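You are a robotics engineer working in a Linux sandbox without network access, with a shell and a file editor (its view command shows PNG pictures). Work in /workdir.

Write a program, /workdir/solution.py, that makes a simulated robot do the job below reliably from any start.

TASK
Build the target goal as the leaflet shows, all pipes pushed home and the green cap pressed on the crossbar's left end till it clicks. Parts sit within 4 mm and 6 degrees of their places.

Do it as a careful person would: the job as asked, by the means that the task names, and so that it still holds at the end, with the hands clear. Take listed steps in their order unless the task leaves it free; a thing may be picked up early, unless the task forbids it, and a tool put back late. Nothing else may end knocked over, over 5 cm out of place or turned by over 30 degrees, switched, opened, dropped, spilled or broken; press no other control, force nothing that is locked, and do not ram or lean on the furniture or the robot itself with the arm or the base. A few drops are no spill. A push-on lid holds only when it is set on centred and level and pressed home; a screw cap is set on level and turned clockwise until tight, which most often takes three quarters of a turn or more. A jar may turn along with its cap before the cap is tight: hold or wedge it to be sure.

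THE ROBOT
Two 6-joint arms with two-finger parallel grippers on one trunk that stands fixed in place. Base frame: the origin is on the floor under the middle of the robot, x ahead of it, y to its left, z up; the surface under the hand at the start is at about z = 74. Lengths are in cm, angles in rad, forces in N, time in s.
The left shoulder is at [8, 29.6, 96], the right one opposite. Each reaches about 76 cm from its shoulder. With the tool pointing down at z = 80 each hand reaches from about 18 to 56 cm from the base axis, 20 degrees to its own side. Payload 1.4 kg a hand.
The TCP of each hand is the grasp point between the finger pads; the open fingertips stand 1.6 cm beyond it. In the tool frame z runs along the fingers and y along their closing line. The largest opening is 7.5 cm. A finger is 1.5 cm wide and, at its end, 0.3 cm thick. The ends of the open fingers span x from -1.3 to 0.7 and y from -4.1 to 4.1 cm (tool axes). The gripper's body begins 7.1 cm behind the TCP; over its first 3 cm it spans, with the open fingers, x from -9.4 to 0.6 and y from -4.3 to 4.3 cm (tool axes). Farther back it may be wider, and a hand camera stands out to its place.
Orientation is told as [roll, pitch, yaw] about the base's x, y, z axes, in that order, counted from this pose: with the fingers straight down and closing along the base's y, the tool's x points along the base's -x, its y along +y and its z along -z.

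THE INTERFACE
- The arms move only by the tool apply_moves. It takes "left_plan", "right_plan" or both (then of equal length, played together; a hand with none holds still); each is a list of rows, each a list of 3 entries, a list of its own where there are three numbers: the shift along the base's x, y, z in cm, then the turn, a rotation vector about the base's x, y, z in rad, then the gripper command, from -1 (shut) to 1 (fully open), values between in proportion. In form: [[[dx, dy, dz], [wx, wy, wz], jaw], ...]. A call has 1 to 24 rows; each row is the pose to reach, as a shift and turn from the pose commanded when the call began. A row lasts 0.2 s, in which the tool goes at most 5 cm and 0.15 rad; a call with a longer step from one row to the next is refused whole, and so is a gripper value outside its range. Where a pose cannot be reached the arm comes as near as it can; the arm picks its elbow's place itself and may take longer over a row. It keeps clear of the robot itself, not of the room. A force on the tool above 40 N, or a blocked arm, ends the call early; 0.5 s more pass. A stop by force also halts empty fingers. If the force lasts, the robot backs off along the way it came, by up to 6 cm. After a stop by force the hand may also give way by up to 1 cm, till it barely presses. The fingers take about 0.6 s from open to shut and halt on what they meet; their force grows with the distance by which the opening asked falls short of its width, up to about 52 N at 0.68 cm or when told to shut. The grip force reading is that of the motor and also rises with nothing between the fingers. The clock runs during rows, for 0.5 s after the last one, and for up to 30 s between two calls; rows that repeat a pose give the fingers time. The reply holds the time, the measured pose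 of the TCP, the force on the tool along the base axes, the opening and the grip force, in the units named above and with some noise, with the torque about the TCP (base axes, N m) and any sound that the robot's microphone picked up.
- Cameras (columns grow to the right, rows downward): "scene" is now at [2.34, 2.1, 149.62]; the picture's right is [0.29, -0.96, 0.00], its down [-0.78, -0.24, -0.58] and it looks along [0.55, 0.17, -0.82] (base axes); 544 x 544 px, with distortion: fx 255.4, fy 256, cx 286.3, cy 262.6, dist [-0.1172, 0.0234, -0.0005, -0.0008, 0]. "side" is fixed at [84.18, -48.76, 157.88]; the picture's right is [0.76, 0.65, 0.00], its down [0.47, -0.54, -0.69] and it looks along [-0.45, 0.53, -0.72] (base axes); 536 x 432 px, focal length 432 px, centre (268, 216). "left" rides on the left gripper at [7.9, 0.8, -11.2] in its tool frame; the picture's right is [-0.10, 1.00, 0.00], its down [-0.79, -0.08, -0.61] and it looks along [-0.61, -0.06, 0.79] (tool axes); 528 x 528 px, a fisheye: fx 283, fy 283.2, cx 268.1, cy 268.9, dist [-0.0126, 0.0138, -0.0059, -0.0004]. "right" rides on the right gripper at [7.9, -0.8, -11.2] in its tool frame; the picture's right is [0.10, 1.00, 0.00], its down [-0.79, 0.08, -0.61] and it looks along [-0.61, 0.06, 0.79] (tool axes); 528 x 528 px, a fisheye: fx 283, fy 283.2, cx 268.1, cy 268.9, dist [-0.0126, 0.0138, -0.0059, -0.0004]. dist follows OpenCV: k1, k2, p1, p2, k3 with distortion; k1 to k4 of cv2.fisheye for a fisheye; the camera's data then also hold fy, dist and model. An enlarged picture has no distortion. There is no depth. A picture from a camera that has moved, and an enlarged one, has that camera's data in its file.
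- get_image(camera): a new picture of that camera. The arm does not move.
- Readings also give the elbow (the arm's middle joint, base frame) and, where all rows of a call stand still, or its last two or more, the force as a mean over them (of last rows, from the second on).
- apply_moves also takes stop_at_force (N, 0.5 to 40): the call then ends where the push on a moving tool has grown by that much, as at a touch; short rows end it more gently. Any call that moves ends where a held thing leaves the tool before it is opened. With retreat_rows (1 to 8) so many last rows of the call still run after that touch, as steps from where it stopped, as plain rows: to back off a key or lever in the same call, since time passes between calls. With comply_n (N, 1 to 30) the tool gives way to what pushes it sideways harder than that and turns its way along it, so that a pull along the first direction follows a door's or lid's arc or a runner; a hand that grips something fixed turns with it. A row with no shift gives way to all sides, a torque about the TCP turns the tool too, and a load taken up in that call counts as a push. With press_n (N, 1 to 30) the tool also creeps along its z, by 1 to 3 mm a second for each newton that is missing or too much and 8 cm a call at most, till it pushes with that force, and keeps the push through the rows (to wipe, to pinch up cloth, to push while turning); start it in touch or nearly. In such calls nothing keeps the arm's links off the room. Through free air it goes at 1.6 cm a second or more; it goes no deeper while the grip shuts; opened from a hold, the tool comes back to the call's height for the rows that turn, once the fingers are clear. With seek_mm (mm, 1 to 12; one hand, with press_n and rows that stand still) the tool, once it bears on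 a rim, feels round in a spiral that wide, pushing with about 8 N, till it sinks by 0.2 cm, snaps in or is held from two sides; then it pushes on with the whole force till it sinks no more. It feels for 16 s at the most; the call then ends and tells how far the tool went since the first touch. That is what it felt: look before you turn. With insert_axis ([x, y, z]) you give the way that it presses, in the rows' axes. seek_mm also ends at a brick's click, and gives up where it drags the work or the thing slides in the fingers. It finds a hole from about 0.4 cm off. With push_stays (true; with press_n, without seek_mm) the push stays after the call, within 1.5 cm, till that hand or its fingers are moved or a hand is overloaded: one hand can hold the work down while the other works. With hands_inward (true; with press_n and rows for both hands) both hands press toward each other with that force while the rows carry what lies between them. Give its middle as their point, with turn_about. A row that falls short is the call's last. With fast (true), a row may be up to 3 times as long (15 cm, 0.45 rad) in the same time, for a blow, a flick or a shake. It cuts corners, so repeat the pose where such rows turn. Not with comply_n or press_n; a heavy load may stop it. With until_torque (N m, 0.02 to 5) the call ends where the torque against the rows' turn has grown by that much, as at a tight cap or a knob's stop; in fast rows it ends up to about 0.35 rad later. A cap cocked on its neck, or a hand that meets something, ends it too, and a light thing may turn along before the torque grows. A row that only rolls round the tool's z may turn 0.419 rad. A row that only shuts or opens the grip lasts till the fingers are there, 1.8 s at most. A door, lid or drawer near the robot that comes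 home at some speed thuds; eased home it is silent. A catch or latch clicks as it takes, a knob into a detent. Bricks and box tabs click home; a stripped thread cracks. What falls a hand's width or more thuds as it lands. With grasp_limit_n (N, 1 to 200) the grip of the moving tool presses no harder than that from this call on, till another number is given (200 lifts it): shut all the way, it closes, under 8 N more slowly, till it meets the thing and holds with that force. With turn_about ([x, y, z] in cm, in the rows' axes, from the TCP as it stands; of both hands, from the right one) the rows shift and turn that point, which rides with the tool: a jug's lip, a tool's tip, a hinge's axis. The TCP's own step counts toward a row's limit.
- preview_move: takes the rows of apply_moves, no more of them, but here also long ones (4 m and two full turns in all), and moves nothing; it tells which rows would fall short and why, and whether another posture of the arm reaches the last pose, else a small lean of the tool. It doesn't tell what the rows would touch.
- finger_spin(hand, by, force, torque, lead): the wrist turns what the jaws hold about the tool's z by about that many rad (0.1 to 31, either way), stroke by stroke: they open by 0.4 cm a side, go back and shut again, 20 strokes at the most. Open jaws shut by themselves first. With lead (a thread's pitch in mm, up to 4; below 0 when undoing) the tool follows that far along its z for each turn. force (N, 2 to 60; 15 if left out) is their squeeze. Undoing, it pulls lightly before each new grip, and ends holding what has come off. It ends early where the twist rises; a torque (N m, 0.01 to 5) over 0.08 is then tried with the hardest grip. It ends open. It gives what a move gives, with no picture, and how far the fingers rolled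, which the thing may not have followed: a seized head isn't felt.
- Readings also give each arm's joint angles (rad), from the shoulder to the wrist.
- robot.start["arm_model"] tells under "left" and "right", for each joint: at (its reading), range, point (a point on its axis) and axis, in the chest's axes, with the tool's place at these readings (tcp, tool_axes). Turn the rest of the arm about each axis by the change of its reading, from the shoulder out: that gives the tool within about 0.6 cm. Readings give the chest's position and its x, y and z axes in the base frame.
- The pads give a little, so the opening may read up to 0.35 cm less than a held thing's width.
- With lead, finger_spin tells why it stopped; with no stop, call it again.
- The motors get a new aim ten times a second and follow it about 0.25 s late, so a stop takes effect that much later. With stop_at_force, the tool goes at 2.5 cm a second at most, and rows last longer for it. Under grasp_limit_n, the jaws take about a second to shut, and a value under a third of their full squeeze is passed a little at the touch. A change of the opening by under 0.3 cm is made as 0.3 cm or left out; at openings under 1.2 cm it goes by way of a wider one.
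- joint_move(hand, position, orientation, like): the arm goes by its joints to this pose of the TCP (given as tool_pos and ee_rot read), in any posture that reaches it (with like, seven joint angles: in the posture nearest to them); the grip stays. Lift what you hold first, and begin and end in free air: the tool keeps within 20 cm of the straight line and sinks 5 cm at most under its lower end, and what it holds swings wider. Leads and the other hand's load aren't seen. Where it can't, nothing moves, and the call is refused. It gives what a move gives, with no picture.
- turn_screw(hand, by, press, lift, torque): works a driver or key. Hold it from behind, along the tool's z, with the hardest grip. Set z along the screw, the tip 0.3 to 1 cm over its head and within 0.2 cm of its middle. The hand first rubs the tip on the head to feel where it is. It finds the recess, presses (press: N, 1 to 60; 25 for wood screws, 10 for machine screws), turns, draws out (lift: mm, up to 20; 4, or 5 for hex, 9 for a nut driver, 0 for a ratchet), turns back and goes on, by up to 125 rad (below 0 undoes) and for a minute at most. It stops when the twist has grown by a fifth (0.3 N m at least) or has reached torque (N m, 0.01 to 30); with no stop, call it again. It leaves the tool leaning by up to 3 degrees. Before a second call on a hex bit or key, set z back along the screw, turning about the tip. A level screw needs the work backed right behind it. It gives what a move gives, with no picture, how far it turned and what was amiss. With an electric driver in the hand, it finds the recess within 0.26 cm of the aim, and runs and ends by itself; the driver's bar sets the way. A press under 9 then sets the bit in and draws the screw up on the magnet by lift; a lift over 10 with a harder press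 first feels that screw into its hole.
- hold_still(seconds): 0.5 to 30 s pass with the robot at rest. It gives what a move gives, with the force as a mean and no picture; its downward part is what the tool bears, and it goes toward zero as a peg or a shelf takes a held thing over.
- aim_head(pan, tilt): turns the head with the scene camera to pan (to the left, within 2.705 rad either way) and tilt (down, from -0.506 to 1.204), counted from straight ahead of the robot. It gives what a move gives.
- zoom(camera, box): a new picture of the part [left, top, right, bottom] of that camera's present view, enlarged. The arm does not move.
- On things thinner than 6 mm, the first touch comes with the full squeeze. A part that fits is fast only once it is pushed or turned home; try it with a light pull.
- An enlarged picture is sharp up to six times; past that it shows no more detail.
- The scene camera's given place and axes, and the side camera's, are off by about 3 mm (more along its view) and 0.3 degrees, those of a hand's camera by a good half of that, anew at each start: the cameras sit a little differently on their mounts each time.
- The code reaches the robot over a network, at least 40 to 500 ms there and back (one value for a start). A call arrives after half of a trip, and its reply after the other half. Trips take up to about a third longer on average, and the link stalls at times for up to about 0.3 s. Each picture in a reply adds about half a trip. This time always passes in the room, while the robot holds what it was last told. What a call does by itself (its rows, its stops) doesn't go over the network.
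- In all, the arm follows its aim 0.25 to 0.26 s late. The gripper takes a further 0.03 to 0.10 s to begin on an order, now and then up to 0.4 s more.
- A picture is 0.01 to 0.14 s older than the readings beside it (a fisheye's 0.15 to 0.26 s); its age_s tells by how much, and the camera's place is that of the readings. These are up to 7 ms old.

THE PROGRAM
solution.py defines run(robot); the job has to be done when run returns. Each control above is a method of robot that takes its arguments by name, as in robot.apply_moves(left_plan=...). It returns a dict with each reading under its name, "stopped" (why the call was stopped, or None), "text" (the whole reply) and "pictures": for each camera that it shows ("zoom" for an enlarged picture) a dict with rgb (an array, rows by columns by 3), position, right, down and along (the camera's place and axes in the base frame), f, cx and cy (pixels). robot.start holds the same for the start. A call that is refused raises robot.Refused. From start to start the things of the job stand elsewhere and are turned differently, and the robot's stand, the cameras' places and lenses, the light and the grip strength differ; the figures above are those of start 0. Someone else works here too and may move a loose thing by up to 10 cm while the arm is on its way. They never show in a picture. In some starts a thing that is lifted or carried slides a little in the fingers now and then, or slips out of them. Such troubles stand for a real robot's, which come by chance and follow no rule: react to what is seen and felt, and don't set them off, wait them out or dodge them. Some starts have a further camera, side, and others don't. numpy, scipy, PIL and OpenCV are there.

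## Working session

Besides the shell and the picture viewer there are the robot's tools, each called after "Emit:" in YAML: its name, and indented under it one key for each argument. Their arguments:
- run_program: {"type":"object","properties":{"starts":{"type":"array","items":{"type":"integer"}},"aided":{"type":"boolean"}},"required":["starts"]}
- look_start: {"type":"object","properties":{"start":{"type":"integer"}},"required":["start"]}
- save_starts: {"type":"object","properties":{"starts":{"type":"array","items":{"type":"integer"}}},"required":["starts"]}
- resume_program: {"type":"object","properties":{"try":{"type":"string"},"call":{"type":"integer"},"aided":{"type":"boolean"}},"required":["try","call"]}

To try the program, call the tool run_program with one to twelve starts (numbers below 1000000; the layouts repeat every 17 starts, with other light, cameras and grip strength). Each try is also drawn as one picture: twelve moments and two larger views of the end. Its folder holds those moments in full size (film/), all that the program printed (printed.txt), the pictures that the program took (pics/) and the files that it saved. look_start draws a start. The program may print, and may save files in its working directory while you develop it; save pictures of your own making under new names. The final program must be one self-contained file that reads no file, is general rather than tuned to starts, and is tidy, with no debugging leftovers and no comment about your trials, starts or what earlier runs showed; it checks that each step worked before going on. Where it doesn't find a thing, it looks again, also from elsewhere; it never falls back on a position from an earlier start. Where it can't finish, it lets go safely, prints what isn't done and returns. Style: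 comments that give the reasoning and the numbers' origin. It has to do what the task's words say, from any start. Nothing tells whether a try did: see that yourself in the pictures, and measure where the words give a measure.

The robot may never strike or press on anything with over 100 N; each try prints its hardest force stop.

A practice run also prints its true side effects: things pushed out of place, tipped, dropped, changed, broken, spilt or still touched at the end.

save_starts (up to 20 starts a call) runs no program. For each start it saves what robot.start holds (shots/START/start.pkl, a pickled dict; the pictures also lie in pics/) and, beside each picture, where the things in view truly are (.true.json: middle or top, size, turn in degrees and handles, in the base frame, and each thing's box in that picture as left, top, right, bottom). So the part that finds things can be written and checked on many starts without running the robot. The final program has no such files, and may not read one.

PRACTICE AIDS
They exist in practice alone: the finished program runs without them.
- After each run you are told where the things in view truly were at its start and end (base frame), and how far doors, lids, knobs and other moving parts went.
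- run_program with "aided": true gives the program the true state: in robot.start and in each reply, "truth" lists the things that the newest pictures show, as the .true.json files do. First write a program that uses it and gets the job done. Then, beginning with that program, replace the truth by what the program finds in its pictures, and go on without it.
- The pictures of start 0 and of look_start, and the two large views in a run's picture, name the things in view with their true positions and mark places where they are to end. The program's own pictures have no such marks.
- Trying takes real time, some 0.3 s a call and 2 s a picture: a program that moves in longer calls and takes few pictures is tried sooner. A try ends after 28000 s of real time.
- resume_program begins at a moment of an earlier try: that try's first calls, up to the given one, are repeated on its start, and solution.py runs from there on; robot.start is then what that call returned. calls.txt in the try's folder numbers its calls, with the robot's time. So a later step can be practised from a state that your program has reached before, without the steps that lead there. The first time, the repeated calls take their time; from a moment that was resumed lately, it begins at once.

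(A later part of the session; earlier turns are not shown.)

```bash
cd /workdir && cat src/30_belief.py src/40_vision.py
```

```text
# ======================================================================================
# What is known about the room: one Kalman filter over the poses of the parts, the hands
# and the cameras. Keeping them together matters, since the offset between a held part
# and its seat is known far better than where either of them is.
# ======================================================================================


def sigmas(shift_by, turn_by):
    return np.r_[np.broadcast_to(shift_by, 3), np.broadcast_to(turn_by, 3)]


class Belief:
    def __init__(self):
        self.P = np.zeros((0, 0))
        self.unknowns = []

    def add(self, unknown, sigma):
        n = len(self.P)
        self.P = np.pad(self.P, (0, len(sigma)))
        self.P[n:, n:] = np.diag(np.square(sigma))
        self.unknowns.append(unknown)
        return slice(n, len(self.P))

    def save(self):
        return self.P.copy(), [u.value.copy() for u in self.unknowns]

    def restore(self, saved, step=None):
        """Goes back to a saved state, moved by `step` if one is given."""
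        self.P = saved[0].copy()
        for unknown, value in zip(self.unknowns, saved[1]):
            unknown.value = value.copy() if step is None else unknown.moved(value, step[unknown.slot])

    def observe(self, H, miss, sigma):
        """Takes in that H times the unknowns should change by `miss`, give or take `sigma`."""
        gain = self.P @ H.T @ inv(H @ self.P @ H.T + np.diag(np.square(sigma)))
        self.restore(self.save(), gain @ miss)
        shrink = gain @ H @ self.P
        self.P -= (shrink + shrink.T) / 2


class Node:
    """An uncertain pose (`value`) relative to a parent, or to the base if it has none."""

    def __init__(self, belief, value, sigma, parent=None):
        self.belief, self.value, self.parent = belief, value, parent
        self.slot = belief.add(self, sigma)

    @staticmethod
    def moved(value, step):
        return value @ pose(step[:3], rot(step[3:]))

    @property
    def pose(self):
        return self.value if self.parent is None else self.parent.pose @ self.value

    def motion(self):
        """How it moves, in base axes, with each of the filter's unknowns."""
        G = np.zeros((6, len(self.belief.P))) if self.parent is None else self.parent.motion()
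        G[:, self.slot] += adjoint(self.pose)
        return G

    def loosen(self, shift_by, turn_by, frame=None):
        """Admits that it may have moved, along and about the axes of `frame`."""
        A = np.eye(6) if frame is None else adjoint(inv(self.pose) @ frame)
        self.belief.P[self.slot, self.slot] += A @ np.diag(sigmas(shift_by, turn_by) ** 2) @ A.T

    def fade(self, keep, sigma):
        """Lets an offset decay toward nought, with `sigma` as its lasting scatter."""
        P = self.belief.P
        self.value = between(np.eye(4), self.value, keep)
        P[self.slot] *= keep
        P[:, self.slot] *= keep
        P[self.slot, self.slot] += np.diag(sigma ** 2) * (1 - keep ** 2)

    def place(self, value, parent=None):
        """Forgets all about it and sets it anew."""
        self.value, self.parent = value, parent
        self.belief.P[self.slot] = 0
        self.belief.P[:, self.slot] = 0

    def attach(self, parent):
        """From now on it rides with another parent; it stays where it is."""
        T, G, P = self.pose, self.motion(), self.belief.P
        if parent is not None:
            G -= parent.motion()
        F = adjoint(inv(T)) @ G
        self.parent, self.value = parent, T if parent is None else inv(parent.pose) @ T
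        rows = F @ P
        P[self.slot], P[:, self.slot] = rows, rows.T
        P[self.slot, self.slot] = rows @ F.T

    def doubt(self, frame, other=None):
        """Standard deviations of its pose against another node, in the axes of `frame`."""
        G = adjoint(inv(frame)) @ (self.motion() - (0 if other is None else other.motion()))
        return np.sqrt(np.maximum(np.diag(G @ self.belief.P @ G.T), 0))


class Part(Node):
    def __init__(self, belief, name, kind):
        super().__init__(belief, np.eye(4), np.zeros(6))
        self.name, self.kind, self.solids = name, kind, kind.solids
        self.colour = kind.solids[0].colour
        self.round = len(kind.twins) > 2
        self.is_pipe = self.round and self.colour == "white"
        self.skin = skin_of(kind.solids, 1.5)
        self.middle = (self.skin.min(axis=0) + self.skin.max(axis=0)) / 2
        self.reach = norm(self.skin - self.middle, axis=1).max()
        self.known = False      # its place is known
        self.fitted = False     # it is part of the goal
        self.holder = None      # the arm that carries it
        self.as_grasped = self.value     # its pose in that arm's hand when the fingers closed
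        self.tried = []         # the tool's poses in the grasps tried on it
        self.hints = []         # poses at which to look first, from its loss till it is grasped
        self.refuted = []       # places where it seemed to be since, but was not

    @property
    def centre(self):
        return apply(self.pose, self.middle)

    def unsettle(self, scale=1.0):
        """Admits a multiple of the shift (cm) and turn (degrees) that commonly goes unnoticed."""
        if self.holder and not self.fitted:      # the pads leave it free to slide and swing
            shift_by, turn_by, axes = (0.15, 0.02, 0.15), (0.3, 2, 0.3), self.holder.hand.pose
        elif self.parent:        # seated on the goal
            shift_by, turn_by, axes = 0.04, 0.3, shift(self.centre)
        else:
            shift_by, turn_by, axes = (0.12, 0.12, 0.03), (0.2, 0.2, 1.2), shift(self.centre)
        self.loosen(np.multiply(shift_by, scale), np.multiply(turn_by, scale * DEG), axes)

    def pierces(self, other):
        return distance_to(other.solids, apply(inv(other.pose) @ self.pose, self.skin)).min() < -0.6

    def lose(self):
        """Admits that it is not where it was thought to be."""
        if self.hints:
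            self.refuted.append(self.centre)
        self.hints = self.hints or [self.pose]
        self.place(self.pose)
        self.known, self.holder = False, None

    def odds(self, T):
        """A bonus for finding it at this pose. Someone may move a thing by 10 cm, but won't tip it."""
        centre = apply(T, self.middle)
        far = min((norm((centre - apply(hint, self.middle))[:2]) for hint in self.hints), default=0)
        as_it_was = bool(self.hints) and far < 12 and abs(abs(T[2, 2]) - abs(self.hints[0][2, 2])) < 0.3
        return 0.1 * as_it_was - min(far / 400, 0.1) - 0.2 * any(norm(centre - place) < 2 for place in self.refuted)

    def relabel(self, twin):
        """Counts its pose from another of the turns that look the same."""
        A, P = adjoint(inv(twin)), self.belief.P
        self.value, self.as_grasped = self.value @ twin, self.as_grasped @ twin
        P[self.slot] = A @ P[self.slot]
        P[:, self.slot] = P[:, self.slot] @ A.T

    def pin(self, points, other, direction, values, sigma):
        """Takes in where some of its points lie along a direction of another node or the base."""
        frame = np.eye(4) if other is None else other.pose
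        points = apply(inv(frame) @ self.pose, points)
        G = adjoint(inv(frame)) @ (self.motion() - (0 if other is None else other.motion()))
        H = np.c_[direction + 0 * points, np.cross(points, direction)] @ G
        self.belief.observe(H, values - points @ direction, np.full(len(points), sigma))


# ======================================================================================
# Pictures, and fitting the parts' edges to them.
# ======================================================================================

# Hue (middle and half width, degrees) and least saturation of the kit's colours.
HUES = {"red": (0, 13, 0.5), "orange": (20, 10, 0.66), "yellow": (51, 12, 0.68),
        "green": (120, 56, 0.25), "blue": (222, 25, 0.36)}
# The share of a part's edge points that fit a picture, the same on its worst side, and their number.
Fit = namedtuple("Fit", "share worst points")
FITS = 0.42                  # a wrong pose seldom gets this share, a right one nearly always
ABSENT = 0.25                # below this share a part just isn't there
EDGE_BIAS = np.array([0.4, 0.25, 0.25, 0.2, 0.2])    # pixels, see refine()
BINS = 8                     # edge directions told apart in the coarse search


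def ramp(value, low, high):
    return np.clip((value - low) / (high - low), 0, 1)


def sample(image, uv):
    """Bilinear values of an image at a 2-d array of places."""
    return cv2.remap(image, uv.astype(np.float32), None, cv2.INTER_LINEAR,
                     borderMode=cv2.BORDER_REPLICATE)


def camera_pose(picture):
    axes = np.array([picture["right"], picture["down"], picture["along"]]).T
    return pose(picture["position"], Rotation.from_matrix(axes).as_matrix())


def white_balance(picture):
    """Gains that undo a camera's colour cast: the palest things in sight are white or grey."""
    pixels = np.asarray(picture["rgb"], float).reshape(-1, 3)
    pixels = pixels[pixels.max(axis=1) < 248]
    paleness = pixels.min(axis=1)
    white = np.median(pixels[paleness >= np.quantile(paleness, 0.97)], axis=0)
    return np.clip(white.mean() / white, 0.88, 1.14)


class Lens:
    """The projection of one picture."""

    def __init__(self, picture):
        self.f = np.array([picture["f"], picture.get("fy") or picture["f"]])
        self.c = np.array([picture["cx"], picture["cy"]]) - 0.5   # to pixel indices
        self.dist, self.fisheye = picture.get("dist"), picture.get("model") == "fisheye"
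        self.size = np.array(picture["rgb"].shape[1::-1])

    def project(self, points):
        """Pixels of points given in the camera's axes; far outside for those behind it."""
        xy, z = points[..., :2], points[..., 2:]
        if self.fisheye:
            r = norm(xy, axis=-1, keepdims=True) + 1e-9
            angle = np.arctan2(r, z)
            bent = angle * np.polyval([*self.dist[::-1], 1], np.minimum(angle, 1.4) ** 2)
            return xy / r * bent * self.f + self.c
        xy = np.where(z > 0.1, xy / np.maximum(z, 0.1), 50.0)
        if self.dist is not None:
            k1, k2, p1, p2, k3 = self.dist
            x, y = xy[..., :1], xy[..., 1:]
            rr = np.minimum(x * x + y * y, 3.0)
            xy = (xy * (1 + rr * (k1 + rr * (k2 + rr * k3)) + 2 * (p1 * y + p2 * x))
                  + rr * np.array([p2, p1]))
        return xy * self.f + self.c

    def shows(self, uv, margin=3):
        inside = np.all((uv > margin) & (uv < self.size - 1 - margin), axis=-1)
        if self.fisheye:     # the lens leaves the picture's corners black
            inside &= norm(uv - self.c, axis=-1) < 0.56 * self.size[0] - margin
        return inside


class View(Lens):
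    """A picture, the node of the camera that took it, and maps of its edges and colours."""

    def __init__(self, picture, camera, balance=(1, 1, 1)):
        super().__init__(picture)
        self.camera = camera
        self.rgb = np.asarray(picture["rgb"], np.float32) * np.float32(balance)
        self.smooth = cv2.GaussianBlur(self.rgb, (0, 0), 0.9)
        self.gx = cv2.Scharr(self.smooth, cv2.CV_32F, 1, 0, scale=1 / 32)
        self.gy = cv2.Scharr(self.smooth, cv2.CV_32F, 0, 1, scale=1 / 32)
        # Most of a picture is plain, so a low quantile of the slope measures the grain.
        self.grain = max(0.25, float(np.quantile(np.hypot(self.gx, self.gy)[::3, ::3], 0.35)))
        # A grey table may pass for white or black, but a part is still lighter or darker than it.
        self.shades = {"white": np.log(self.smooth.min(axis=2) + 20), "black": -np.log(self.smooth.max(axis=2) + 20)}
        self._colours, self._distances = {}, None

    @property
    def eye(self):
        return self.camera.pose[:3, 3]

    def pixels(self, points):
        return self.project(apply(inv(self.camera.pose), points))

    def index(self, uv):
        """Indices of the nearest pixels in the flattened picture."""
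        uv = np.clip(uv + 0.5, 0, self.size - 1).astype(np.int32)
        return uv[..., 1] * self.size[0] + uv[..., 0]

    def colour(self, name):
        """How well each pixel suits a colour of the kit, from 0 to 1."""
        if name not in self._colours:
            hue, sat, val = cv2.split(cv2.cvtColor(self.smooth / 255, cv2.COLOR_RGB2HSV))
            if name == "white":
                like = ramp(-sat, -0.36, -0.22) * ramp(val, 0.15, 0.33)
            elif name == "black":
                like = ramp(-val, -0.46, -0.32) * ramp(-sat * val, -0.19, -0.11)
            else:
                middle, width, least = HUES[name]
                off = np.abs((hue - middle + 180) % 360 - 180)
                least = least - 0.15 * ramp(val, 0.93, 1)        # glare washes colours out
                like = ramp(width - off, -3, 2) * ramp(sat - least, -0.08, 0.04) * ramp(sat * val, 0.04, 0.1)
            self._colours[name] = like.astype(np.float32)
        return self._colours[name]

    def distances(self):
        """For each edge direction, the distance of each pixel from such an edge."""
        if self._distances is None:
            strongest = np.argmax(self.gx ** 2 + self.gy ** 2, axis=2)[..., None]
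            gx, gy = (np.take_along_axis(g, strongest, 2)[..., 0] for g in (self.gx, self.gy))
            low = 1.2 + 1.5 * self.grain
            edge = cv2.Canny(np.int16(gx * 50), np.int16(gy * 50), low * 50, low * 100, L2gradient=True) > 0
            angle = np.arctan2(gy, gx) * BINS / np.pi
            self._distances = np.array([
                cv2.distanceTransform(
                    np.uint8(~(edge & (np.abs((angle - k + BINS / 2) % BINS - BINS / 2) < 1))),
                    cv2.DIST_L2, 3) for k in range(BINS)])
        return self._distances


def hidden(points, eye, blockers):
    """Which points are hidden by any of the blockers, each (pose, solids, growth)."""
    result = np.zeros(len(points), bool)
    rays = unit(points - eye)
    for T, solids, grow in blockers:
        back = inv(T)
        local, local_eye, local_rays = apply(back, points), apply(back, eye), rays @ T[:3, :3]
        for solid in solids:
            to = solid.centre - local_eye
            near = (to @ to - (local_rays @ to) ** 2 < (solid.reach + abs(grow) * 2) ** 2) & ~result
            if near.any():
                result[near] = solid.hides(local[near], local_eye, grow)
    return result


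class Edges:
    """Points along the edges of a part that a view should show, some pixels apart."""

    def __init__(self, view, part, blockers=(), T=None, spacing=5.0):
        T = part.pose if T is None else T
        eye = view.eye
        local_eye = apply(inv(T), eye)
        self.view, self.part = view, part
        columns = [[], [], [], [], []]
        for solid in part.solids:
            if solid.colour:
                step = spacing * max(norm(solid.centre - local_eye) - solid.reach / 2, 5) / view.f[0]
                for points, tangent, out, outline in solid.edges(local_eye, step):
                    n = len(points)
                    values = (points, np.broadcast_to(tangent, (n, 3)), np.broadcast_to(out, (n, 3)),
                              np.broadcast_to(outline, n), np.full(n, solid.colour))
                    for column, value in zip(columns, values):
                        column.append(value)
        columns = [np.concatenate(column) for column in columns]
        points = apply(T, columns[0])
        keep = view.shows(view.pixels(points))
        keep[keep] = ~hidden(points[keep], eye, [(T, part.solids, -0.02), *blockers])
        self.points, self.tangents, self.outward, self.outline, self.colours = (c[keep] for c in columns)
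        self.project(T)

    def __len__(self):
        return len(self.points)

    def project(self, T):
        """Sets the points' pixels, normals, and pixel motion per motion of the part."""
        to_camera = inv(self.view.camera.pose) @ T
        points = apply(to_camera, self.points)
        self.uv = self.view.project(points)
        slope = np.stack([self.view.project(points + 1e-3 * axis) - self.uv
                          for axis in to_camera[:3, :3].T], axis=2) * 1e3
        along = unit(np.einsum("nij,nj->ni", slope, self.tangents))
        normal = along[:, ::-1] * [1, -1]
        outward = np.einsum("nij,nj,ni->n", slope, self.outward, normal)
        self.normal = normal * np.where(outward < 0, -1, 1)[:, None]
        self.flow = np.concatenate([slope, np.cross(self.points[:, None], slope)], axis=2)

    def motion(self):
        """How the part moves against the camera, in its own axes, with each unknown."""
        return adjoint(inv(self.part.pose)) @ (self.part.motion() - self.view.camera.motion())

    def colour_at(self, offsets):
        """How well the picture suits the part's colour at these offsets along each normal."""
        like = np.zeros((len(self), len(offsets)))
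        for name in set(self.colours):
            pick = self.colours == name
            like[pick] = sample(self.view.colour(name), self.across(offsets)[pick])
        return like

    def across(self, offsets):
        return self.uv[:, None] + offsets[None, :, None] * self.normal[:, None]

    def match(self, reach):
        """Offset along its normal of each point's likeliest edge, and a weight from 0 to 1."""
        view, rows = self.view, np.arange(len(self))
        offsets = np.arange(-np.ceil(reach) - 1, np.ceil(reach) + 2)
        tangent = self.normal[:, ::-1] * [1, -1]
        line = self.across(offsets)
        gx, gy = (sum(sample(g, line + k * tangent[:, None]) for k in (-1.2, 0, 1.2)) / 3
                  for g in (view.gx, view.gy))
        nx, ny = self.normal[:, 0, None, None], self.normal[:, 1, None, None]
        rise = gx * nx + gy * ny
        across, along = norm(rise, axis=2), norm(gx * ny - gy * nx, axis=2)
        before, here, after = across[:, :-2], across[:, 1:-1], across[:, 2:]
        floor = 0.6 + 2.0 * view.grain
        good = (here >= before) & (here > after) & (here > floor) & (along[:, 1:-1] < 0.45 * here)
        # An outline has the part's colour inside it, and that of a black part can't darken outward.
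        coloured = np.maximum(*(self.colour_at(offsets[1:-1] - depth) for depth in (2, 4))) > 0.3
        darkens = (self.colours == "black")[:, None] & (rise[:, 1:-1].sum(axis=2) < -12)
        good &= ~self.outline[:, None] | coloured & ~darkens
        strength = good * here / (here + 3 * floor)
        best = np.argmax(strength * np.sqrt(here) * np.exp(-(offsets[1:-1] / reach) ** 2), axis=1)
        a, b, c = before[rows, best], here[rows, best], after[rows, best]
        peak = np.clip((a - c) / np.minimum(2 * (a - 2 * b + c), -1e-6), -0.5, 0.5)
        return offsets[1:-1][best] + peak, strength[rows, best]

    def contrast(self, uv, depth, pick):
        """For each row of trial pixels, how clearly (0 to 1) the part's colour ends at each picked point."""
        inside, outside = (self.view.index(uv + k * depth * self.normal[pick]) for k in (-1, 1))
        result = np.zeros(inside.shape)
        for name in set(self.colours[pick]):
            some, like = self.colours[pick] == name, self.view.colour(name).ravel()
            shade = self.view.shades.get(name, like).ravel()
            result[:, some] = like[inside[:, some]] * ramp(shade[inside[:, some]] - shade[outside[:, some]], 0.05, 0.3)
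        return result

    def misfit(self, uv, reach, pick):
        """Mean cost of the picked points for each row of trial pixels: 0 if edges and colours suit."""
        view, normal, index = self.view, self.normal[pick], self.view.index
        bins = np.round(np.arctan2(normal[:, 1], normal[:, 0]) * BINS / np.pi).astype(np.int32) % BINS
        cost = np.minimum(view.distances().ravel()[index(uv) + bins * view.size.prod()] / reach, 1)
        for name in set(self.colours[pick]):
            rim = (self.colours[pick] == name) & self.outline[pick]
            like = view.colour(name).ravel()
            cost[:, rim] += 0.6 * (1 - like[index(uv[:, rim] - 3 * normal[rim])])
            if name != "white":
                cost[:, rim] += 0.3 * like[index(uv[:, rim] + 3 * normal[rim])]
        return cost.mean(axis=1)


def coarse_step(belief, edge_sets, rng):
    """Searches the poses that the belief allows for the one whose edges suit the picture
    best, by narrowing a cloud of random trials, and returns the step to it."""
    total = sum(len(e) for e in edge_sets)
    picks = [rng.permutation(len(e))[:max(8, 200 * len(e) // total)] for e in edge_sets]
    flow = np.concatenate([(e.flow[k] @ e.motion()).reshape(-1, len(belief.P))
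                           for e, k in zip(edge_sets, picks)])
    variance, axes = np.linalg.eigh(belief.P)
    root = axes * np.sqrt(np.maximum(variance, 0))
    variance, axes = np.linalg.eigh((flow @ root).T @ (flow @ root) / (len(flow) / 2))
    sway = np.sqrt(variance[variance > 1.0])         # pixels per standard deviation
    if len(sway) == 0 or sway.max() < 2:
        return np.zeros(len(belief.P))
    basis = root @ axes[:, variance > 1.0]
    moves = np.float32(flow @ basis)
    reach = np.clip(sway.max() / 3, 3, 14)
    trials = rng.normal(size=(int(np.clip(200 * sway.max(), 600, 5000)), len(sway))) * 1.4
    trials[0] = 0
    while True:
        shifts = (np.float32(trials) @ moves.T).reshape(len(trials), -1, 2)
        cost, start = 0.004 * np.sum(trials ** 2, axis=1), 0
        for e, k in zip(edge_sets, picks):
            uv = np.float32(e.uv[k]) + shifts[:, start:start + len(k)]
            cost += e.misfit(uv, reach, k) * len(k) / shifts.shape[1]
            start += len(k)
        best = trials[np.argsort(cost)[:30]]
        if reach < 2.2:
            return basis @ best[0]
        reach *= 0.75
        scatter = rng.normal(size=(600, len(sway))) * np.minimum(0.6 * reach / sway, 0.7)
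        trials = np.vstack([best, np.repeat(best, 20, axis=0) + scatter])


def refine(belief, edge_sets, prior, step, reaches):
    """Iterated Kalman update from the edges found near the predicted ones."""
    P = prior[0]
    for reach in reaches:
        belief.restore(prior, step)
        blocks = []
        for e in edge_sets:
            e.project(e.part.pose)
            # Blur, glare and shading make a part look a little fatter, shifted or squashed. No
            # number of points averages that out, so these are five more unknowns.
            nx, ny = e.normal.T
            J = np.c_[np.einsum("nij,ni->nj", e.flow, e.normal),
                      e.outline, nx, ny, nx * nx - ny * ny, 2 * nx * ny]
            blocks.append((J, *e.match(reach)))
        G = np.vstack([e.motion() for e in edge_sets])
        GP = G @ P
        S, start = GP @ G.T, G @ step
        change = np.zeros((len(blocks), 11))
        for width in (2 * reach, reach, max(0.6 * reach, 1.5)):
            info, pull, biases = np.zeros_like(S), np.zeros(len(S)), []
            for i, ((J, offset, weight), e) in enumerate(zip(blocks, edge_sets)):
                k = slice(6 * i, 6 * i + 6)
                w = weight * np.maximum(1 - ((offset - J @ change[i]) / width) ** 2, 0) ** 2
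                sums = (J.T * w) @ np.c_[J, offset]
                biases.append(inv(sums[6:, 6:11] + np.diag(EDGE_BIAS ** -2)) @ sums[6:])
                sums = sums[:6] - sums[:6, 6:11] @ biases[-1]
                H, g = sums[:, :6], sums[:, 11]
                # The model, too, is only good to 0.1 mm and 0.1 degree.
                A = adjoint(shift(e.points.mean(axis=0)))
                damp = inv(np.eye(6) + H @ A @ np.diag(sigmas(0.01, 0.1 * DEG) ** 2) @ A.T)
                info[k, k], pull[k] = damp @ H, damp @ (g + H @ start[k])
            gain = inv(np.eye(len(S)) + info @ S)
            change[:, :6] = (S @ gain @ pull - start).reshape(-1, 6)
            change[:, 6:] = [bias[:, 11] - bias[:, :6] @ c[:6] for bias, c in zip(biases, change)]
        step = GP.T @ gain @ pull
    belief.restore(prior, step)
    shrink = GP.T @ gain @ info @ GP
    belief.P = P - (shrink + shrink.T) / 2
    return step


def worst_side(scores, normals):
    """The lowest mean score among the sides of an outline. A pipe's long sides fit wherever it
    is along its axis, so its ends have to be judged on their own."""
    sides = np.maximum(normals @ ROUND[::2, :2, 0].T, 0) ** 4
    return np.min((scores @ sides + 0.5) / (sides.sum(axis=0) + 1), axis=-1)


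def best_places(edges, pick, T, places, scale):
    """Shifts the outline of a part at pose T to places 1 cm apart, then more finely around the best
    of them. Returns the few poses that suit best, each with its cost."""
    edges.project(shift(places.mean(axis=0)) @ T)
    for steps in ([0], [-0.33, 0, 0.33]):
        places = (places[:, None] + list(itertools.product(steps, steps, [0]))).reshape(-1, 3)
        uv = edges.view.pixels(places[:, None] + apply(T, edges.points[pick]))
        contrast = edges.contrast(uv, 0.6 * scale, pick)
        costs = (edges.misfit(uv, scale, pick) - contrast.mean(axis=1)
                 - worst_side(contrast, edges.normal[pick]) / 2)
        order = np.argsort(costs)[:10]
        places = places[order]
    return [(cost, shift(place) @ T) for cost, place in zip(costs[order], places)]


def agreement(edges):
    """How well a part lies on the edges of a view."""
    edges.project(edges.part.pose)
    offset, weight = edges.match(2.5)
    fits, rim = (weight > 0) & (np.abs(offset) < 1.2 + edges.view.f[0] / 1500), edges.outline
    counts = np.where(rim, 1.0, 0.4)                 # creases are often too faint to see
    if edges.part.is_pipe:       # only the last 2 cm show at which end the crossbar has its collar
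        rim = rim & (np.abs(edges.points[:, 2] - edges.part.middle[2]) > edges.part.middle[2] - 2)
    return Fit(np.average(fits, weights=counts), worst_side(fits[rim], edges.normal[rim]), len(fits))


def overall(fits):
    """One Fit for several: a geometric mean, so that a good one can't make up for a bad one."""
    if not fits:
        return Fit(0.5, 0.3, 0)
    share, worst, points = np.array(list(fits)).T
    means = np.exp(np.average(np.log(np.maximum([share, worst], 0.05)), 1, np.minimum(points, 80)))
    return Fit(*means, points.sum())


def fit(belief, views, parts, blockers, rng):
    """Updates the belief from the edges of these parts in all the views at once, leaving out
    parts that fit badly. Returns the Fit of each part in sight."""
    def trace():
        sets = [Edges(view, part, [b[1:] for b in around if b[0] is not part])
                for view in views for around in [blockers(view.camera)] for part in parts]
        return [e for e in sets if len(e) >= 10]

    prior, results = belief.save(), {}
    while sets := trace():
        step = coarse_step(belief, sets, rng)
        for reaches in ((5, 3.5), (2.5, 2)):
            belief.restore(prior, step)
            sets = trace() or sets
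            step = refine(belief, sets, prior, step, reaches)
        seen = [part for part in parts if any(e.part is part for e in sets)]
        results.update({part: overall([agreement(e) for e in sets if e.part is part]) for part in seen})
        parts = [part for part in seen if results[part].share > FITS]
        if parts == seen:
            break
        belief.restore(prior)
    return results
```

```bash
cd /workdir && cat src/60_room.py
```

```text
# ======================================================================================
# The room: where things are, as the cameras tell it.
# ======================================================================================

ROBOT_BODY = [box((-20, 16.5), (-46, 46), (0, 88)), Tube((0, 0, 80), (0, 0, 160), 4)]   # platform, mast
PLACES = np.array(list(itertools.product(range(14, 96), range(-72, 73), [0.0])))    # all within reach


class Room(Rig):
    def __init__(self, robot):
        super().__init__(robot)
        pictures = robot.start["pictures"]
        self.rng = np.random.default_rng(0)
        self.head = Node(self.belief, camera_pose(pictures["scene"]), np.zeros(6))
        self.scene = Node(self.belief, np.eye(4), sigmas((0.3, 0.3, 0.5), 0.3 * DEG), self.head)
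        self.cameras = {"scene": self.scene, "left": self.left.camera, "right": self.right.camera}
        self.lenses = {name: Lens(pictures[name]) for name in self.cameras}
        self.balances = {name: white_balance(pictures[name]) for name in self.cameras}
        self.parts = [Part(self.belief, name, kind) for name, kind in kit()]
        self.leaflet, *self.pieces = self.parts
        self.frame = self.pieces[0]
        self.frame.fitted = True
        self.supports = {}       # each part's cradles or holder, which stay when it is taken

    @property
    def known(self):
        return [part for part in self.parts if part.known and (self.frame.known or not part.fitted)]

    @property
    def stands(self):
        return [stand for stands in self.supports.values() for stand in stands]

    def blockers(self, camera):
        """All that can hide something from a camera: (owner, pose, solids, growth)."""
        result = [(part, part.pose, part.solids, 0.03) for part in self.known]
        result += [(None, *fixed, 0) for fixed in self.stands + [(np.eye(4), ROBOT_BODY[:1])]]
        for arm in self.arms:
            gripper, limbs = arm.bodies()
            result += [(arm, *gripper, 0.3), (arm, *limbs, 0.5)]
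            if camera is arm.camera:     # a camera doesn't hide anything from itself
                result[-2] = arm, gripper[0], gripper[1][:3] + gripper[1][5:], 0.25
        return result

    def snap(self, name, points=None, margin=1.0):
        """A new view from a camera, enlarged to the points and so many cm around them."""
        camera, lens = self.cameras[name], self.lenses[name]
        half = np.inf
        if points is not None:
            local = apply(inv(camera.pose), points)
            uv = lens.project(local)
            inside = lens.shows(uv)
            if inside.any():
                low, high = uv[inside].min(axis=0), uv[inside].max(axis=0)
                half = (high - low).max() / 2 + margin * lens.f[0] / norm(local, axis=1).mean()
        if half > 0.27 * lens.size[0]:
            picture = self.robot.get_image(camera=name)["pictures"][name]
        else:
            half = int(max(half, lens.size[0] / 12))     # sharp up to six times
            u, v = np.clip((low + high) / 2, half, lens.size - half).astype(int).tolist()
            picture = self.robot.zoom(camera=name, box=[u - half, v - half, u + half, v + half])["pictures"]["zoom"]
        if name == "scene":
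            self.head.value = camera_pose(picture)
        return View(picture, camera, self.balances[name])

    def study(self, views, parts):
        """Fits parts to views taken from where the cameras now are; returns each one's Fit."""
        parts = [p for p in parts if any(v.shows(v.pixels(apply(p.pose, p.skin))).any() for v in views)]
        return fit(self.belief, views, parts, self.blockers, self.rng)

    def visible(self, camera, points, ignore=()):
        """Which points nothing hides from a camera."""
        return ~hidden(points, camera.pose[:3, 3], [b[1:] for b in self.blockers(camera) if b[0] not in ignore])

    def claimed(self, view, points, part):
        """Which points line up with something else of the part's colour, which would look the same."""
        alike = [(p.pose, [s for s in p.solids if s.colour == part.colour], 0.2) for p in self.known if p is not part]
        return hidden(2 * points - view.eye, view.eye, alike)

    def in_sight(self, view, part):
        """The share of a part that a view shows."""
        points = apply(part.pose, part.skin)
        return np.mean(view.shows(view.pixels(points)) & self.visible(view.camera, points, [part]))

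    def refit(self, views, parts, unsettle):
        """As study(), but a fit can lock on to the wrong edges, and things do shift. So it supposes
        in turn hardly any shift, a common one and a big one, and keeps what suits best."""
        saved, trials = self.belief.save(), []
        for scale, handicap, enough in ((0.15, 0, 1.15), (1, 0.02, 0.8), (6, 0.2, 0)):
            self.belief.restore(saved)
            unsettle(scale)
            results = self.study(views, parts)
            share, worst, _ = overall(results.values())
            trials.append((share + worst / 2 - handicap, self.belief.save(), results))
            score, state, results = max(trials, key=first)
            if score > enough or not results:
                break
        self.belief.restore(state)
        return results

    def orient(self, view, parts):
        """Finds where a camera is among parts that rest, allowing for a nudge to the frame."""
        def unsettle(scale):
            self.frame.loosen(np.array([0.15, 0.15, 0.01]) * scale, Z * 0.6 * DEG * scale)
            if view.camera is not self.scene:
                view.camera.parent.loosen(WANDER[:3] * scale, WANDER[3:] * scale)

        return self.refit([view], parts, unsettle)

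    def locate(self, views, part):
        """Measures where a part is among others; returns the Fit of the part."""
        for view in views:
            self.orient(view, [other for other in self.known if other is not part])
        return overall(self.refit(views, [part], part.unsettle).values())

    def guesses(self, view, part, rest):
        """Tries a part that rests this way at all places that show its colour, and at all turns.
        Returns the poses that suit a view best, each with its cost."""
        lying = abs(rest[2, 2]) < 0.5
        floor = (TABLE + TRAY) / 2 if part.kind.grasps else TABLE
        height = CRADLE if part.is_pipe and lying else floor - apply(rest, part.skin)[:, 2].min()
        pivot = apply(rest, part.solids[0].centre)
        rest, marks = shift((*-pivot[:2], height)) @ rest, PLACES + Z * (pivot[2] + height)
        uv = view.pixels(marks)
        keep = view.shows(uv)
        if not keep.any():
            return []
        scale = view.f[0] / norm(marks[keep].mean(axis=0) - view.eye)     # pixels per cm
        coloured = cv2.dilate(view.colour(part.colour), np.ones((int(1.5 * scale) + 1,) * 2))
        keep &= coloured.ravel()[view.index(uv)] > 0.5
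        places = PLACES[keep][self.visible(view.camera, marks[keep]) & ~self.claimed(view, marks[keep], part)]
        # Within a cell of 20 cm, the outline looks much the same everywhere.
        cells = [places[(places // 20 == cell).all(axis=1)] for cell in np.unique(places // 20, axis=0)]
        middle = PLACES[np.argmin(norm(uv - view.size / 2, axis=1))]
        radius = norm(apply(rest, part.skin)[:, :2], axis=1).max()
        turns = 1 if part.round and not lying else int(6 + 3 * radius) * 2 + 1
        trials = []
        for T in pose(R=spin(Z, np.arange(turns) * 2 * np.pi / turns)) @ rest:
            edges = Edges(view, part, T=shift(middle) @ T, spacing=scale * part.reach / 12)
            pick = self.rng.permutation(np.flatnonzero(edges.outline))[:60]
            if len(pick):
                trials += [trial for cell in cells for trial in best_places(edges, pick, T, cell, scale)]
        best = []
        for cost, T in sorted(trials, key=first)[:400]:
            gaps = (gap(B @ shift(part.middle), T @ shift(part.middle)) for _, B in best)
            if len(best) < 6 and not any(distance < 2.5 and angle < 1.2 for distance, angle in gaps):
                best.append((cost, T))
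        return best

    def suppose(self, part, T, view):
        """Puts a part near a pose and fits it to a view; returns how convincing that is, 0 to 1."""
        part.place(inv(view.camera.pose) @ T, view.camera)     # a guess shares its camera's errors
        part.attach(None)
        part.loosen((0.6, 0.6, 3), (0.3, 0.3, 0.6 / part.reach), shift(part.centre))
        # The frame stands on the table, a part there or on a tray, and a lost one on anything.
        height, tilt = (0.9 if part.hints else 0.3, 0.01) if part.kind.grasps else (0.08, 1e-4)
        motion = adjoint(shift(-part.centre)) @ part.motion()
        self.belief.observe(motion[2:5], np.zeros(3), (height, tilt, tilt))
        part.known = True
        if part.hints and part.kind.grasps:      # it may lie aslant
            results = self.refit([view], [part], lambda k: part.loosen(0, k * DEG * (X + Y), shift(part.centre)))
        else:
            self.note_support(part)
            results = self.study([view], [part])
        result = results.get(part, Fit(0, 0, 0))
        edges = Edges(view, part, [b[1:] for b in self.blockers(view.camera) if b[0] is not part], spacing=3)
        rim = edges.outline
        others = [p for p in self.known if p is not part and not (p.fitted and part.hints)]
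        if result.share <= FITS or rim.sum() < 10 or any(part.pierces(p) or p.pierces(part) for p in others):
            return 0
        contrast = edges.contrast(edges.uv[None, rim], 3, rim)[0]
        contrast *= ~self.claimed(view, apply(part.pose, edges.points[rim]), part)
        seen = self.in_sight(view, part)
        return (np.mean([*result[:2], contrast.mean(), worst_side(contrast, edges.normal[rim])])
                * min(0.4 + seen, 0.85 + 0.15 * seen))

    def search(self, part, views, least):
        """Looks for a part in some views, and marks it as known if it scores at least so much."""
        rests = part.kind.rests if part.hints else part.kind.rests[:1]
        guesses = sorted([(cost - 2 * part.odds(T), T, view) for view in views for rest in rests
                          for cost, T in self.guesses(view, part, rest)], key=first)
        guesses = guesses[:9] + [(0, T, view) for T in part.hints for view in views]
        if part.name == "crossbar":
            guesses += [(0, T @ turn(Y * np.pi, part.middle), view) for _, T, view in guesses[:2]]
        saved, supports, trials = self.belief.save(), self.supports.copy(), []
        for _, T, view in guesses:
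            trials.append((self.suppose(part, T, view) + part.odds(part.pose), part.pose, view))
            self.belief.restore(saved)
            part.known, self.supports = False, supports.copy()
        score, *best = max(trials, key=first, default=[0])
        part.known = score > least and self.suppose(part, *best) > 0

    def search_all(self, parts, views):
        """Clear finds are taken first, so that a short pipe isn't seen in a piece of a longer one."""
        for least, part in itertools.product((0.58, 0.35), parts):
            if not part.known:
                self.search(part, views, least)

    def note_support(self, part):
        """Cradles and holders look just like the tray, so their places follow from the parts'."""
        T = part.pose
        if "target" in part.name:
            self.supports[part] = [(pose(T[:3, 3] * (1, 1, 0), rot(Z * heading(T[:3, 0]))), holder_shape())]
        elif part.is_pipe:
            inset = 4.2 if part.name == "crossbar" else 2.0
            self.supports[part] = [(pose(apply(T, Z * at) * (1, 1, 0), rot(Z * heading(T[:3, 2]))), cradle_shape())
                                   for at in (inset, 2 * part.middle[2] - inset)]
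```

```bash
cd /workdir && cat src/45_kinematics.py src/50_arm.py
```

```text
# ======================================================================================
# The arms' kinematics, for arrays of postures at once. The link lengths are those of
# robot.start["arm_model"].
# ======================================================================================

JOINTS = [0, 1, 3, 4, 5, 6]          # the third of the seven listed joints is a dummy
SHOULDER_OUT, UPPER_ARM, FOREARM, WRIST_LINK = 2.0, 26.4, np.array([24.5, 0, 6.0]), 7.4
STRAIGHT = np.arctan2(FOREARM[2], FOREARM[0])    # the elbow's angle at full stretch
WRIST = np.array([-4.4, 0, -16.63])  # where the last two axes cross, in the tool frame
DOWN = np.diag([-1.0, 1.0, -1.0])    # tool axes with the fingers straight down
AHEAD = rot(-Y * np.pi / 2) @ DOWN   # and with the fingers straight ahead


def tool_axes(yaw=0.0, pitch=0.0):
    """A positive pitch swings the fingers from straight down to ahead."""
    return spin(Z, yaw) @ spin(-Y, pitch) @ DOWN


class Chain:
    def __init__(self, model, chest):
        self.base = chest + np.array([*model["point"][0][:2], model["point"][1][2]])
        self.side = np.sign(self.base[1])
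        self.low, self.high = np.array(model["range"])[JOINTS].T
        # A straight elbow and a wrist bent square steer badly, so both are left out.
        self.low[2], self.low[4], self.high[4] = STRAIGHT + 0.08, 0.2, np.pi - 0.2

    def links(self, q):
        """The tool's pose, and a point on each joint's axis with its direction."""
        q = np.moveaxis(q, -1, 0)
        plane = spin(Z, -self.side * q[0])
        fore = plane @ spin(Y, q[1] + q[2] - np.pi / 2)
        link = fore @ spin(Y, q[3])
        palm = link @ spin(Z, self.side * (q[4] - np.pi / 2))
        R = palm @ spin(X, -self.side * q[5]) @ AHEAD
        shoulder = self.base + plane[..., 0] * SHOULDER_OUT
        elbow = shoulder + (plane @ spin(Y, q[1]))[..., 2] * UPPER_ARM
        knuckle = elbow + fore @ FOREARM
        wrist = knuckle + link[..., 0] * WRIST_LINK
        points = [self.base + 0 * wrist, shoulder, elbow, knuckle, wrist, wrist]
        axes = [-self.side * plane[..., 2], *[plane[..., 1]] * 3,
                self.side * link[..., 2], -self.side * palm[..., 0]]
        return pose(wrist - R @ WRIST, R), np.stack(points, -2), np.stack(axes, -2)

    def forward(self, q):
        return self.links(q)[0]

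    def inverse(self, T):
        """Joint angles, elbow up, for a tool pose. Out of reach, the elbow is left nearly straight."""
        R = T[..., :3, :3]
        x, y, z = np.moveaxis(T[..., :3, 3] + R @ WRIST - self.base, -1, 0)
        yaw = np.arctan2(y, x)
        M = spin(Z, -yaw) @ R @ AHEAD.T
        dip = np.arctan2(-M[..., 2, 0], M[..., 0, 0])
        out, up = np.hypot(x, y) - SHOULDER_OUT - WRIST_LINK * np.cos(dip), z + WRIST_LINK * np.sin(dip)
        a, b = UPPER_ARM, norm(FOREARM)
        bend = np.arccos(np.clip((out ** 2 + up ** 2 - a * a - b * b) / (2 * a * b), -1, np.cos(0.12)))
        shoulder = np.arctan2(out, up) - np.arctan2(b * np.sin(bend), a + b * np.cos(bend))
        elbow = bend + STRAIGHT
        return np.stack([-self.side * yaw, shoulder, elbow, dip - shoulder - elbow + np.pi / 2,
                         np.pi / 2 + self.side * np.arcsin(np.clip(M[..., 1, 0], -1, 1)),
                         self.side * np.arctan2(M[..., 1, 2], M[..., 1, 1])], -1)

    def leeway(self, q):
        """How far the joint nearest to a limit is from it. For the elbow it is the reach to spare
        that counts, which shrinks with the square of its bend."""
        return np.minimum(np.minimum(q - self.low, self.high - q).min(axis=-1), (q[..., 2] - STRAIGHT) ** 2 - 0.015)

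    def weight(self, q):
        """Torque of the arm's weight about each joint (N m), from rough masses (kg)."""
        T, points, axes = self.links(q)
        masses = ((1.4, (points[1] + points[2]) / 2, 1), (1.0, (points[2] + points[3]) / 2, 2),
                  (0.4, points[3], 2), (0.4, points[4] + 4 * self.side * axes[4], 3),
                  (1.0, apply(T, (-4.4, 0, -11)), 5))
        return sum(0.098 * kg * np.sum(np.cross(Z, at - points) * axes, axis=1) * (np.arange(6) <= last)
                   for kg, at, last in masses)

    def limbs(self, q):
        """Rods (end, end, radius) that enclose the arm as far as the wrist."""
        _, points, axes = self.links(q)
        _, shoulder, elbow, knuckle, wrist, _ = np.moveaxis(points, -2, 0)
        crook = elbow + 0.2 * (knuckle - elbow + np.cross(knuckle - elbow, axes[..., 1, :]))
        motor = wrist + 6.0 * self.side * axes[..., 4, :]
        return [(shoulder, elbow, 4.8), (elbow, crook, 4.8), (crook, knuckle, 3.8),
                (knuckle, motor, 4.0), (motor, wrist, 3.8)]


# ======================================================================================
# The arms. Each joint is a soft spring with dry friction, so the program keeps its own
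# account of the joint angles that it has commanded, and leads each joint by its friction.
# ======================================================================================

STIFFNESS = np.array([80, 80, 80, 10, 10, 10.0])     # N m per rad, from pushes on the table
# Friction makes a moving joint trail its command: rad at no load, and more per N m of weight.
FRICTION = np.array([[8.9, 7.5, 8.0, 12.7, 15.0, 16.0], [0, 1.75, 1.32, 8.5, 20, 0]]) / 1000
DROOP = np.array([0, -0.31, -0.39, -0.8, -10, 0]) / 1000     # rad per N m, whichever way it goes
SCATTER = np.array([2.1, 3.4, 5.0, 3.6, 2.4, 2.5]) / 1000   # of where a moved joint comes to rest
PLAY = np.array([0.145, 0.045, 0.01, 0.055, 0.075, 0.065]) * DEG   # between motor and link
LEVERS = np.array([45, 45, 35, 24, 20, 12.0])        # about how far a rad moves the hand
WANDER = sigmas(0.07, 0.12 * DEG)    # what the model of an arm's errors leaves unexplained
FULL_OPENING = 7.5


class Setback(Exception):
    """A move or step did not work out; it may on another try."""


class Arm(Chain):
    """Where a hand truly is. `value` holds the arm's errors, which the filter learns: a small
    motion each of base and tool, and for each joint an offset, a gain, its sag and its play."""

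    def __init__(self, belief, start, name):
        model = start["arm_model"][name]
        super().__init__(model, np.array(start["chest position"]))
        self.belief, self.name = belief, name
        self.command = self.motors = self.at_start = np.array(model["at"])[JOINTS]
        self.adrift = False              # a stop has changed the command to something unknown
        self.slack = np.zeros(6)         # where each motor is in its play, from -1 to 1
        self.sticking = np.zeros((2, 6))     # friction met lately beyond the model's, down and up
        self.value = np.vstack([np.zeros((5, 6)), -PLAY])
        self.slot = belief.add(self, np.r_[sigmas(0.4, 0.012), sigmas(0.3, 0.02),
                                           np.repeat([0.03, 0.008, 0.004, 0.0005], 6)])
        self.hand = Node(belief, np.eye(4), WANDER, self)
        mount = inv(self.forward(self.motors)) @ camera_pose(start["pictures"][name])
        self.camera = Node(belief, mount, sigmas(0.17, 0.17 * DEG), self.hand)
        self.palm = palm_shape(mount)
        self.palm_skin = skin_of(self.palm, 2.5)
        self.outline = np.vstack([self.palm[0].corners, self.palm[-1].b, 1.6 * Z])
        self.jaw = FULL_OPENING          # the opening asked for
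        self.part, self.width = None, 0.0    # what it holds, and how wide that is
        self.anchor = self.motors        # the posture in which it took hold
        self._pose = None, None
        self.read(start)

    @staticmethod
    def moved(value, step):
        return value + step.reshape(6, 6)

    def causes(self, q, slack):
        return np.array([np.ones(6), q - self.at_start, self.weight(q), slack])

    def read(self, reply):
        motors = np.array(reply[self.name + "_joint angles"])[JOINTS]
        change, self.motors = motors - self.motors, motors
        self.slack = np.clip(self.slack + change / PLAY, -1, 1)
        self.present_causes = self.causes(motors, self.slack)
        self.opening = reply[self.name + "_opening"]
        self.force = np.array(reply.get(self.name + "_mean force", reply[self.name + "_force"]))
        if change.any():
            self.hand.fade(np.exp(-0.04 - 2 * norm(change)), WANDER)
            self.sticking *= np.exp(-2 * norm(change))

    @property
    def q(self):
        """The true angles of the links."""
        return self.motors + np.sum(self.present_causes * self.value[2:], axis=0)

    def motors_for(self, q, slack):
        return q - np.sum(self.causes(q + self.motors - self.q, slack) * self.value[2:], axis=0)

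    def _errors(self):
        base, tool = self.value[:2]
        return shift(base[:3]) @ turn(base[3:], self.base), pose(tool[:3], rot(tool[3:]))

    @property
    def pose(self):
        key = self.value.tobytes() + self.present_causes.tobytes()
        if self._pose[0] != key:
            base, tool = self._errors()
            self._pose = key, base @ self.forward(self.q) @ tool
        return self._pose[1]

    def tool_at(self, q):
        base, tool = self._errors()
        return base @ self.forward(q) @ tool @ self.hand.value

    def posture_for(self, T):
        base, tool = self._errors()
        return self.inverse(inv(base) @ T @ inv(tool @ self.hand.value))

    def twists(self, q, about):
        """Shift of a point of the hand, and its turn, per turn of each joint."""
        _, points, axes = self.links(q)
        return np.concatenate([np.cross(axes, about - points), axes], -1).swapaxes(-1, -2)

    def motion(self):
        G, twists = np.zeros((6, len(self.belief.P))), self.twists(self.q, np.zeros(3))
        G[:, self.slot] = np.hstack([adjoint(shift(self.base)), adjoint(self.pose),
                                     *(twists * cause for cause in self.present_causes)])
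        return G

    def bodies(self, q=None):
        """The gripper and the limbs, each as a pose and solids."""
        q = self.q if q is None else q
        limbs = [Tube(a - unit(b - a) * r * 0.8, b + unit(b - a) * r * 0.8, r) for a, b, r in self.limbs(q)]
        return [(self.tool_at(q), self.palm + fingers_shape(round(self.opening, 1))), (np.eye(4), limbs)]

    def holds(self):
        """Whether the fingers have stopped at the width of the part; the pads give a little."""
        return abs(self.opening + 0.1 - self.width) < 0.45

    def aim(self, motors, way=0):
        """The command that takes joints to these readings going up (1) or down (-1), or holds them (0)."""
        weight = self.weight(motors)
        friction = FRICTION[0] + FRICTION[1] * np.abs(weight) + np.where(way < 0, *self.sticking)
        return motors + DROOP * weight + way * friction

    def strain(self, q, force, at):
        """What to add to the commands so that the hand pushes with this force at a point."""
        return force @ self.twists(q, at)[..., :3, :] / 100 / STIFFNESS

    def strength(self, q, way, at):
        """The hardest push (N) at a point. The robot takes an arm for blocked, and stops it, once
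        its command lies much more than 22 cm or 0.62 rad ahead of it."""
        lead = np.sum(self.twists(q, self.forward(q)[..., None, :3, 3]) * self.strain(q, way, at)[..., None, :], -1)
        return 1 / np.maximum(norm(lead[..., :3], axis=-1) / 22, norm(lead[..., 3:], axis=-1) / 0.62)


class Rig:
    """The robot: both arms, and the calls that move them."""

    def __init__(self, robot):
        self.robot, self.belief = robot, Belief()
        self.left, self.right = self.arms = [Arm(self.belief, robot.start, n) for n in ("left", "right")]
        self.setbacks, self.clicked = 0, False       # in the present step

    def other(self, arm):
        return self.right if arm is self.left else self.left

    def read(self, reply):
        for arm in self.arms:
            arm.read(reply)
        self.clicked |= any(sound in reply["text"] for sound in ("click", "snap"))
        return reply

    def send(self, commands, **options):
        """Plays joint commands, equally many for each arm named, as rows of tool poses."""
        for arm in commands:
            if arm.adrift:
                self.resync(arm)
        plans = {arm: np.vstack([arm.command, rows]) for arm, rows in commands.items()}
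        steps = [[gap(A, B) for A, B in itertools.pairwise(arm.forward(rows))] for arm, rows in plans.items()]
        pieces = (np.array(steps) / (4.4, 0.13)).max(axis=(0, 2)).astype(int) + 1   # a row's limits
        for arm, rows in plans.items():
            plans[arm] = np.vstack([np.linspace(a, b, n + 1)[1:] for a, b, n in zip(rows, rows[1:], pieces)])
        for done in range(0, pieces.sum(), 24):
            arguments = {}
            for arm, rows in plans.items():
                start, rows = arm.forward(arm.command), rows[done:done + 24]
                arguments[arm.name + "_plan"] = [
                    [(T[:3, 3] - start[:3, 3]).tolist(), rotvec(T[:3, :3] @ start[:3, :3].T).tolist(),
                     float(2 * arm.jaw / FULL_OPENING - 1)] for T in arm.forward(rows)]
                arm.command = rows[-1]
            reply = self.read(self.robot.apply_moves(**arguments, **options))
            if reply["stopped"] or "out of reach" in reply["text"]:
                for arm in plans:
                    arm.command, arm.adrift = arm.motors, True
                raise Setback(reply["stopped"] or "the arm fell short")

    def follow(self, arm, postures):
        """Moves through link postures, a row each, and leaves the joints without strain."""
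        postures = np.atleast_2d(postures)
        steps = np.diff(np.vstack([arm.q, postures]), axis=0)
        ways = np.sign(steps) * (np.abs(steps) > 1e-4)
        slack, rows = arm.slack, [arm.aim(arm.motors, 0.7 * ways[0])]
        for q, way in zip(postures, ways):
            slack = np.where(way == 0, slack, way)
            motors = arm.motors_for(q, slack)
            rows.append(arm.aim(motors, way))
        before = arm.motors
        self.send({arm: rows + [rows[-1], arm.aim(motors)]})
        # A joint that stuck, or fell short by more than chance, is led farther next time.
        short = (motors - arm.motors) * way
        short *= np.abs(short) / (np.abs(short) + 2 * SCATTER) + 0.5 * (np.abs(arm.motors - before) < 0.0015)
        arm.sticking = np.clip(arm.sticking + short * [way < 0, way > 0], -FRICTION[0], 2 * FRICTION[0])

    def glide(self, arm, goal, step=1.5):
        """Moves the tool along a straight line, or as good as straight, by `step` a row."""
        start = arm.hand.pose
        length, angle = gap(start, goal)
        n = int(max(length / step, angle / 0.08)) + 1
        line = np.array([between(start, goal, (k + 1) / n) for k in range(n)])
        postures = np.clip(arm.posture_for(line), arm.low + 0.04, arm.high - 0.04)
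        if (np.array(list(map(gap, arm.tool_at(postures), line))) > (0.8, 0.06)).any():
            raise Setback("a straight move is out of reach")
        self.follow(arm, postures)

    def grip(self, arm, opening, squeeze=200):
        arm.jaw = min(opening, FULL_OPENING)
        self.send({arm: [arm.aim(arm.motors)] * 5}, grasp_limit_n=squeeze)

    def resync(self, arm):
        """Makes the command known again after a stop: joint_move sets it outright."""
        T = arm.forward(arm.motors)
        angles = Rotation.from_matrix(T[:3, :3] @ DOWN).as_euler("xyz")
        like = np.insert(arm.motors, 2, 0)
        command = arm.motors
        self.read(self.robot.joint_move(hand=arm.name, position=T[:3, 3].tolist(),
                                        orientation=angles.tolist(), like=like.tolist()))
        arm.command, arm.adrift = command, False
```

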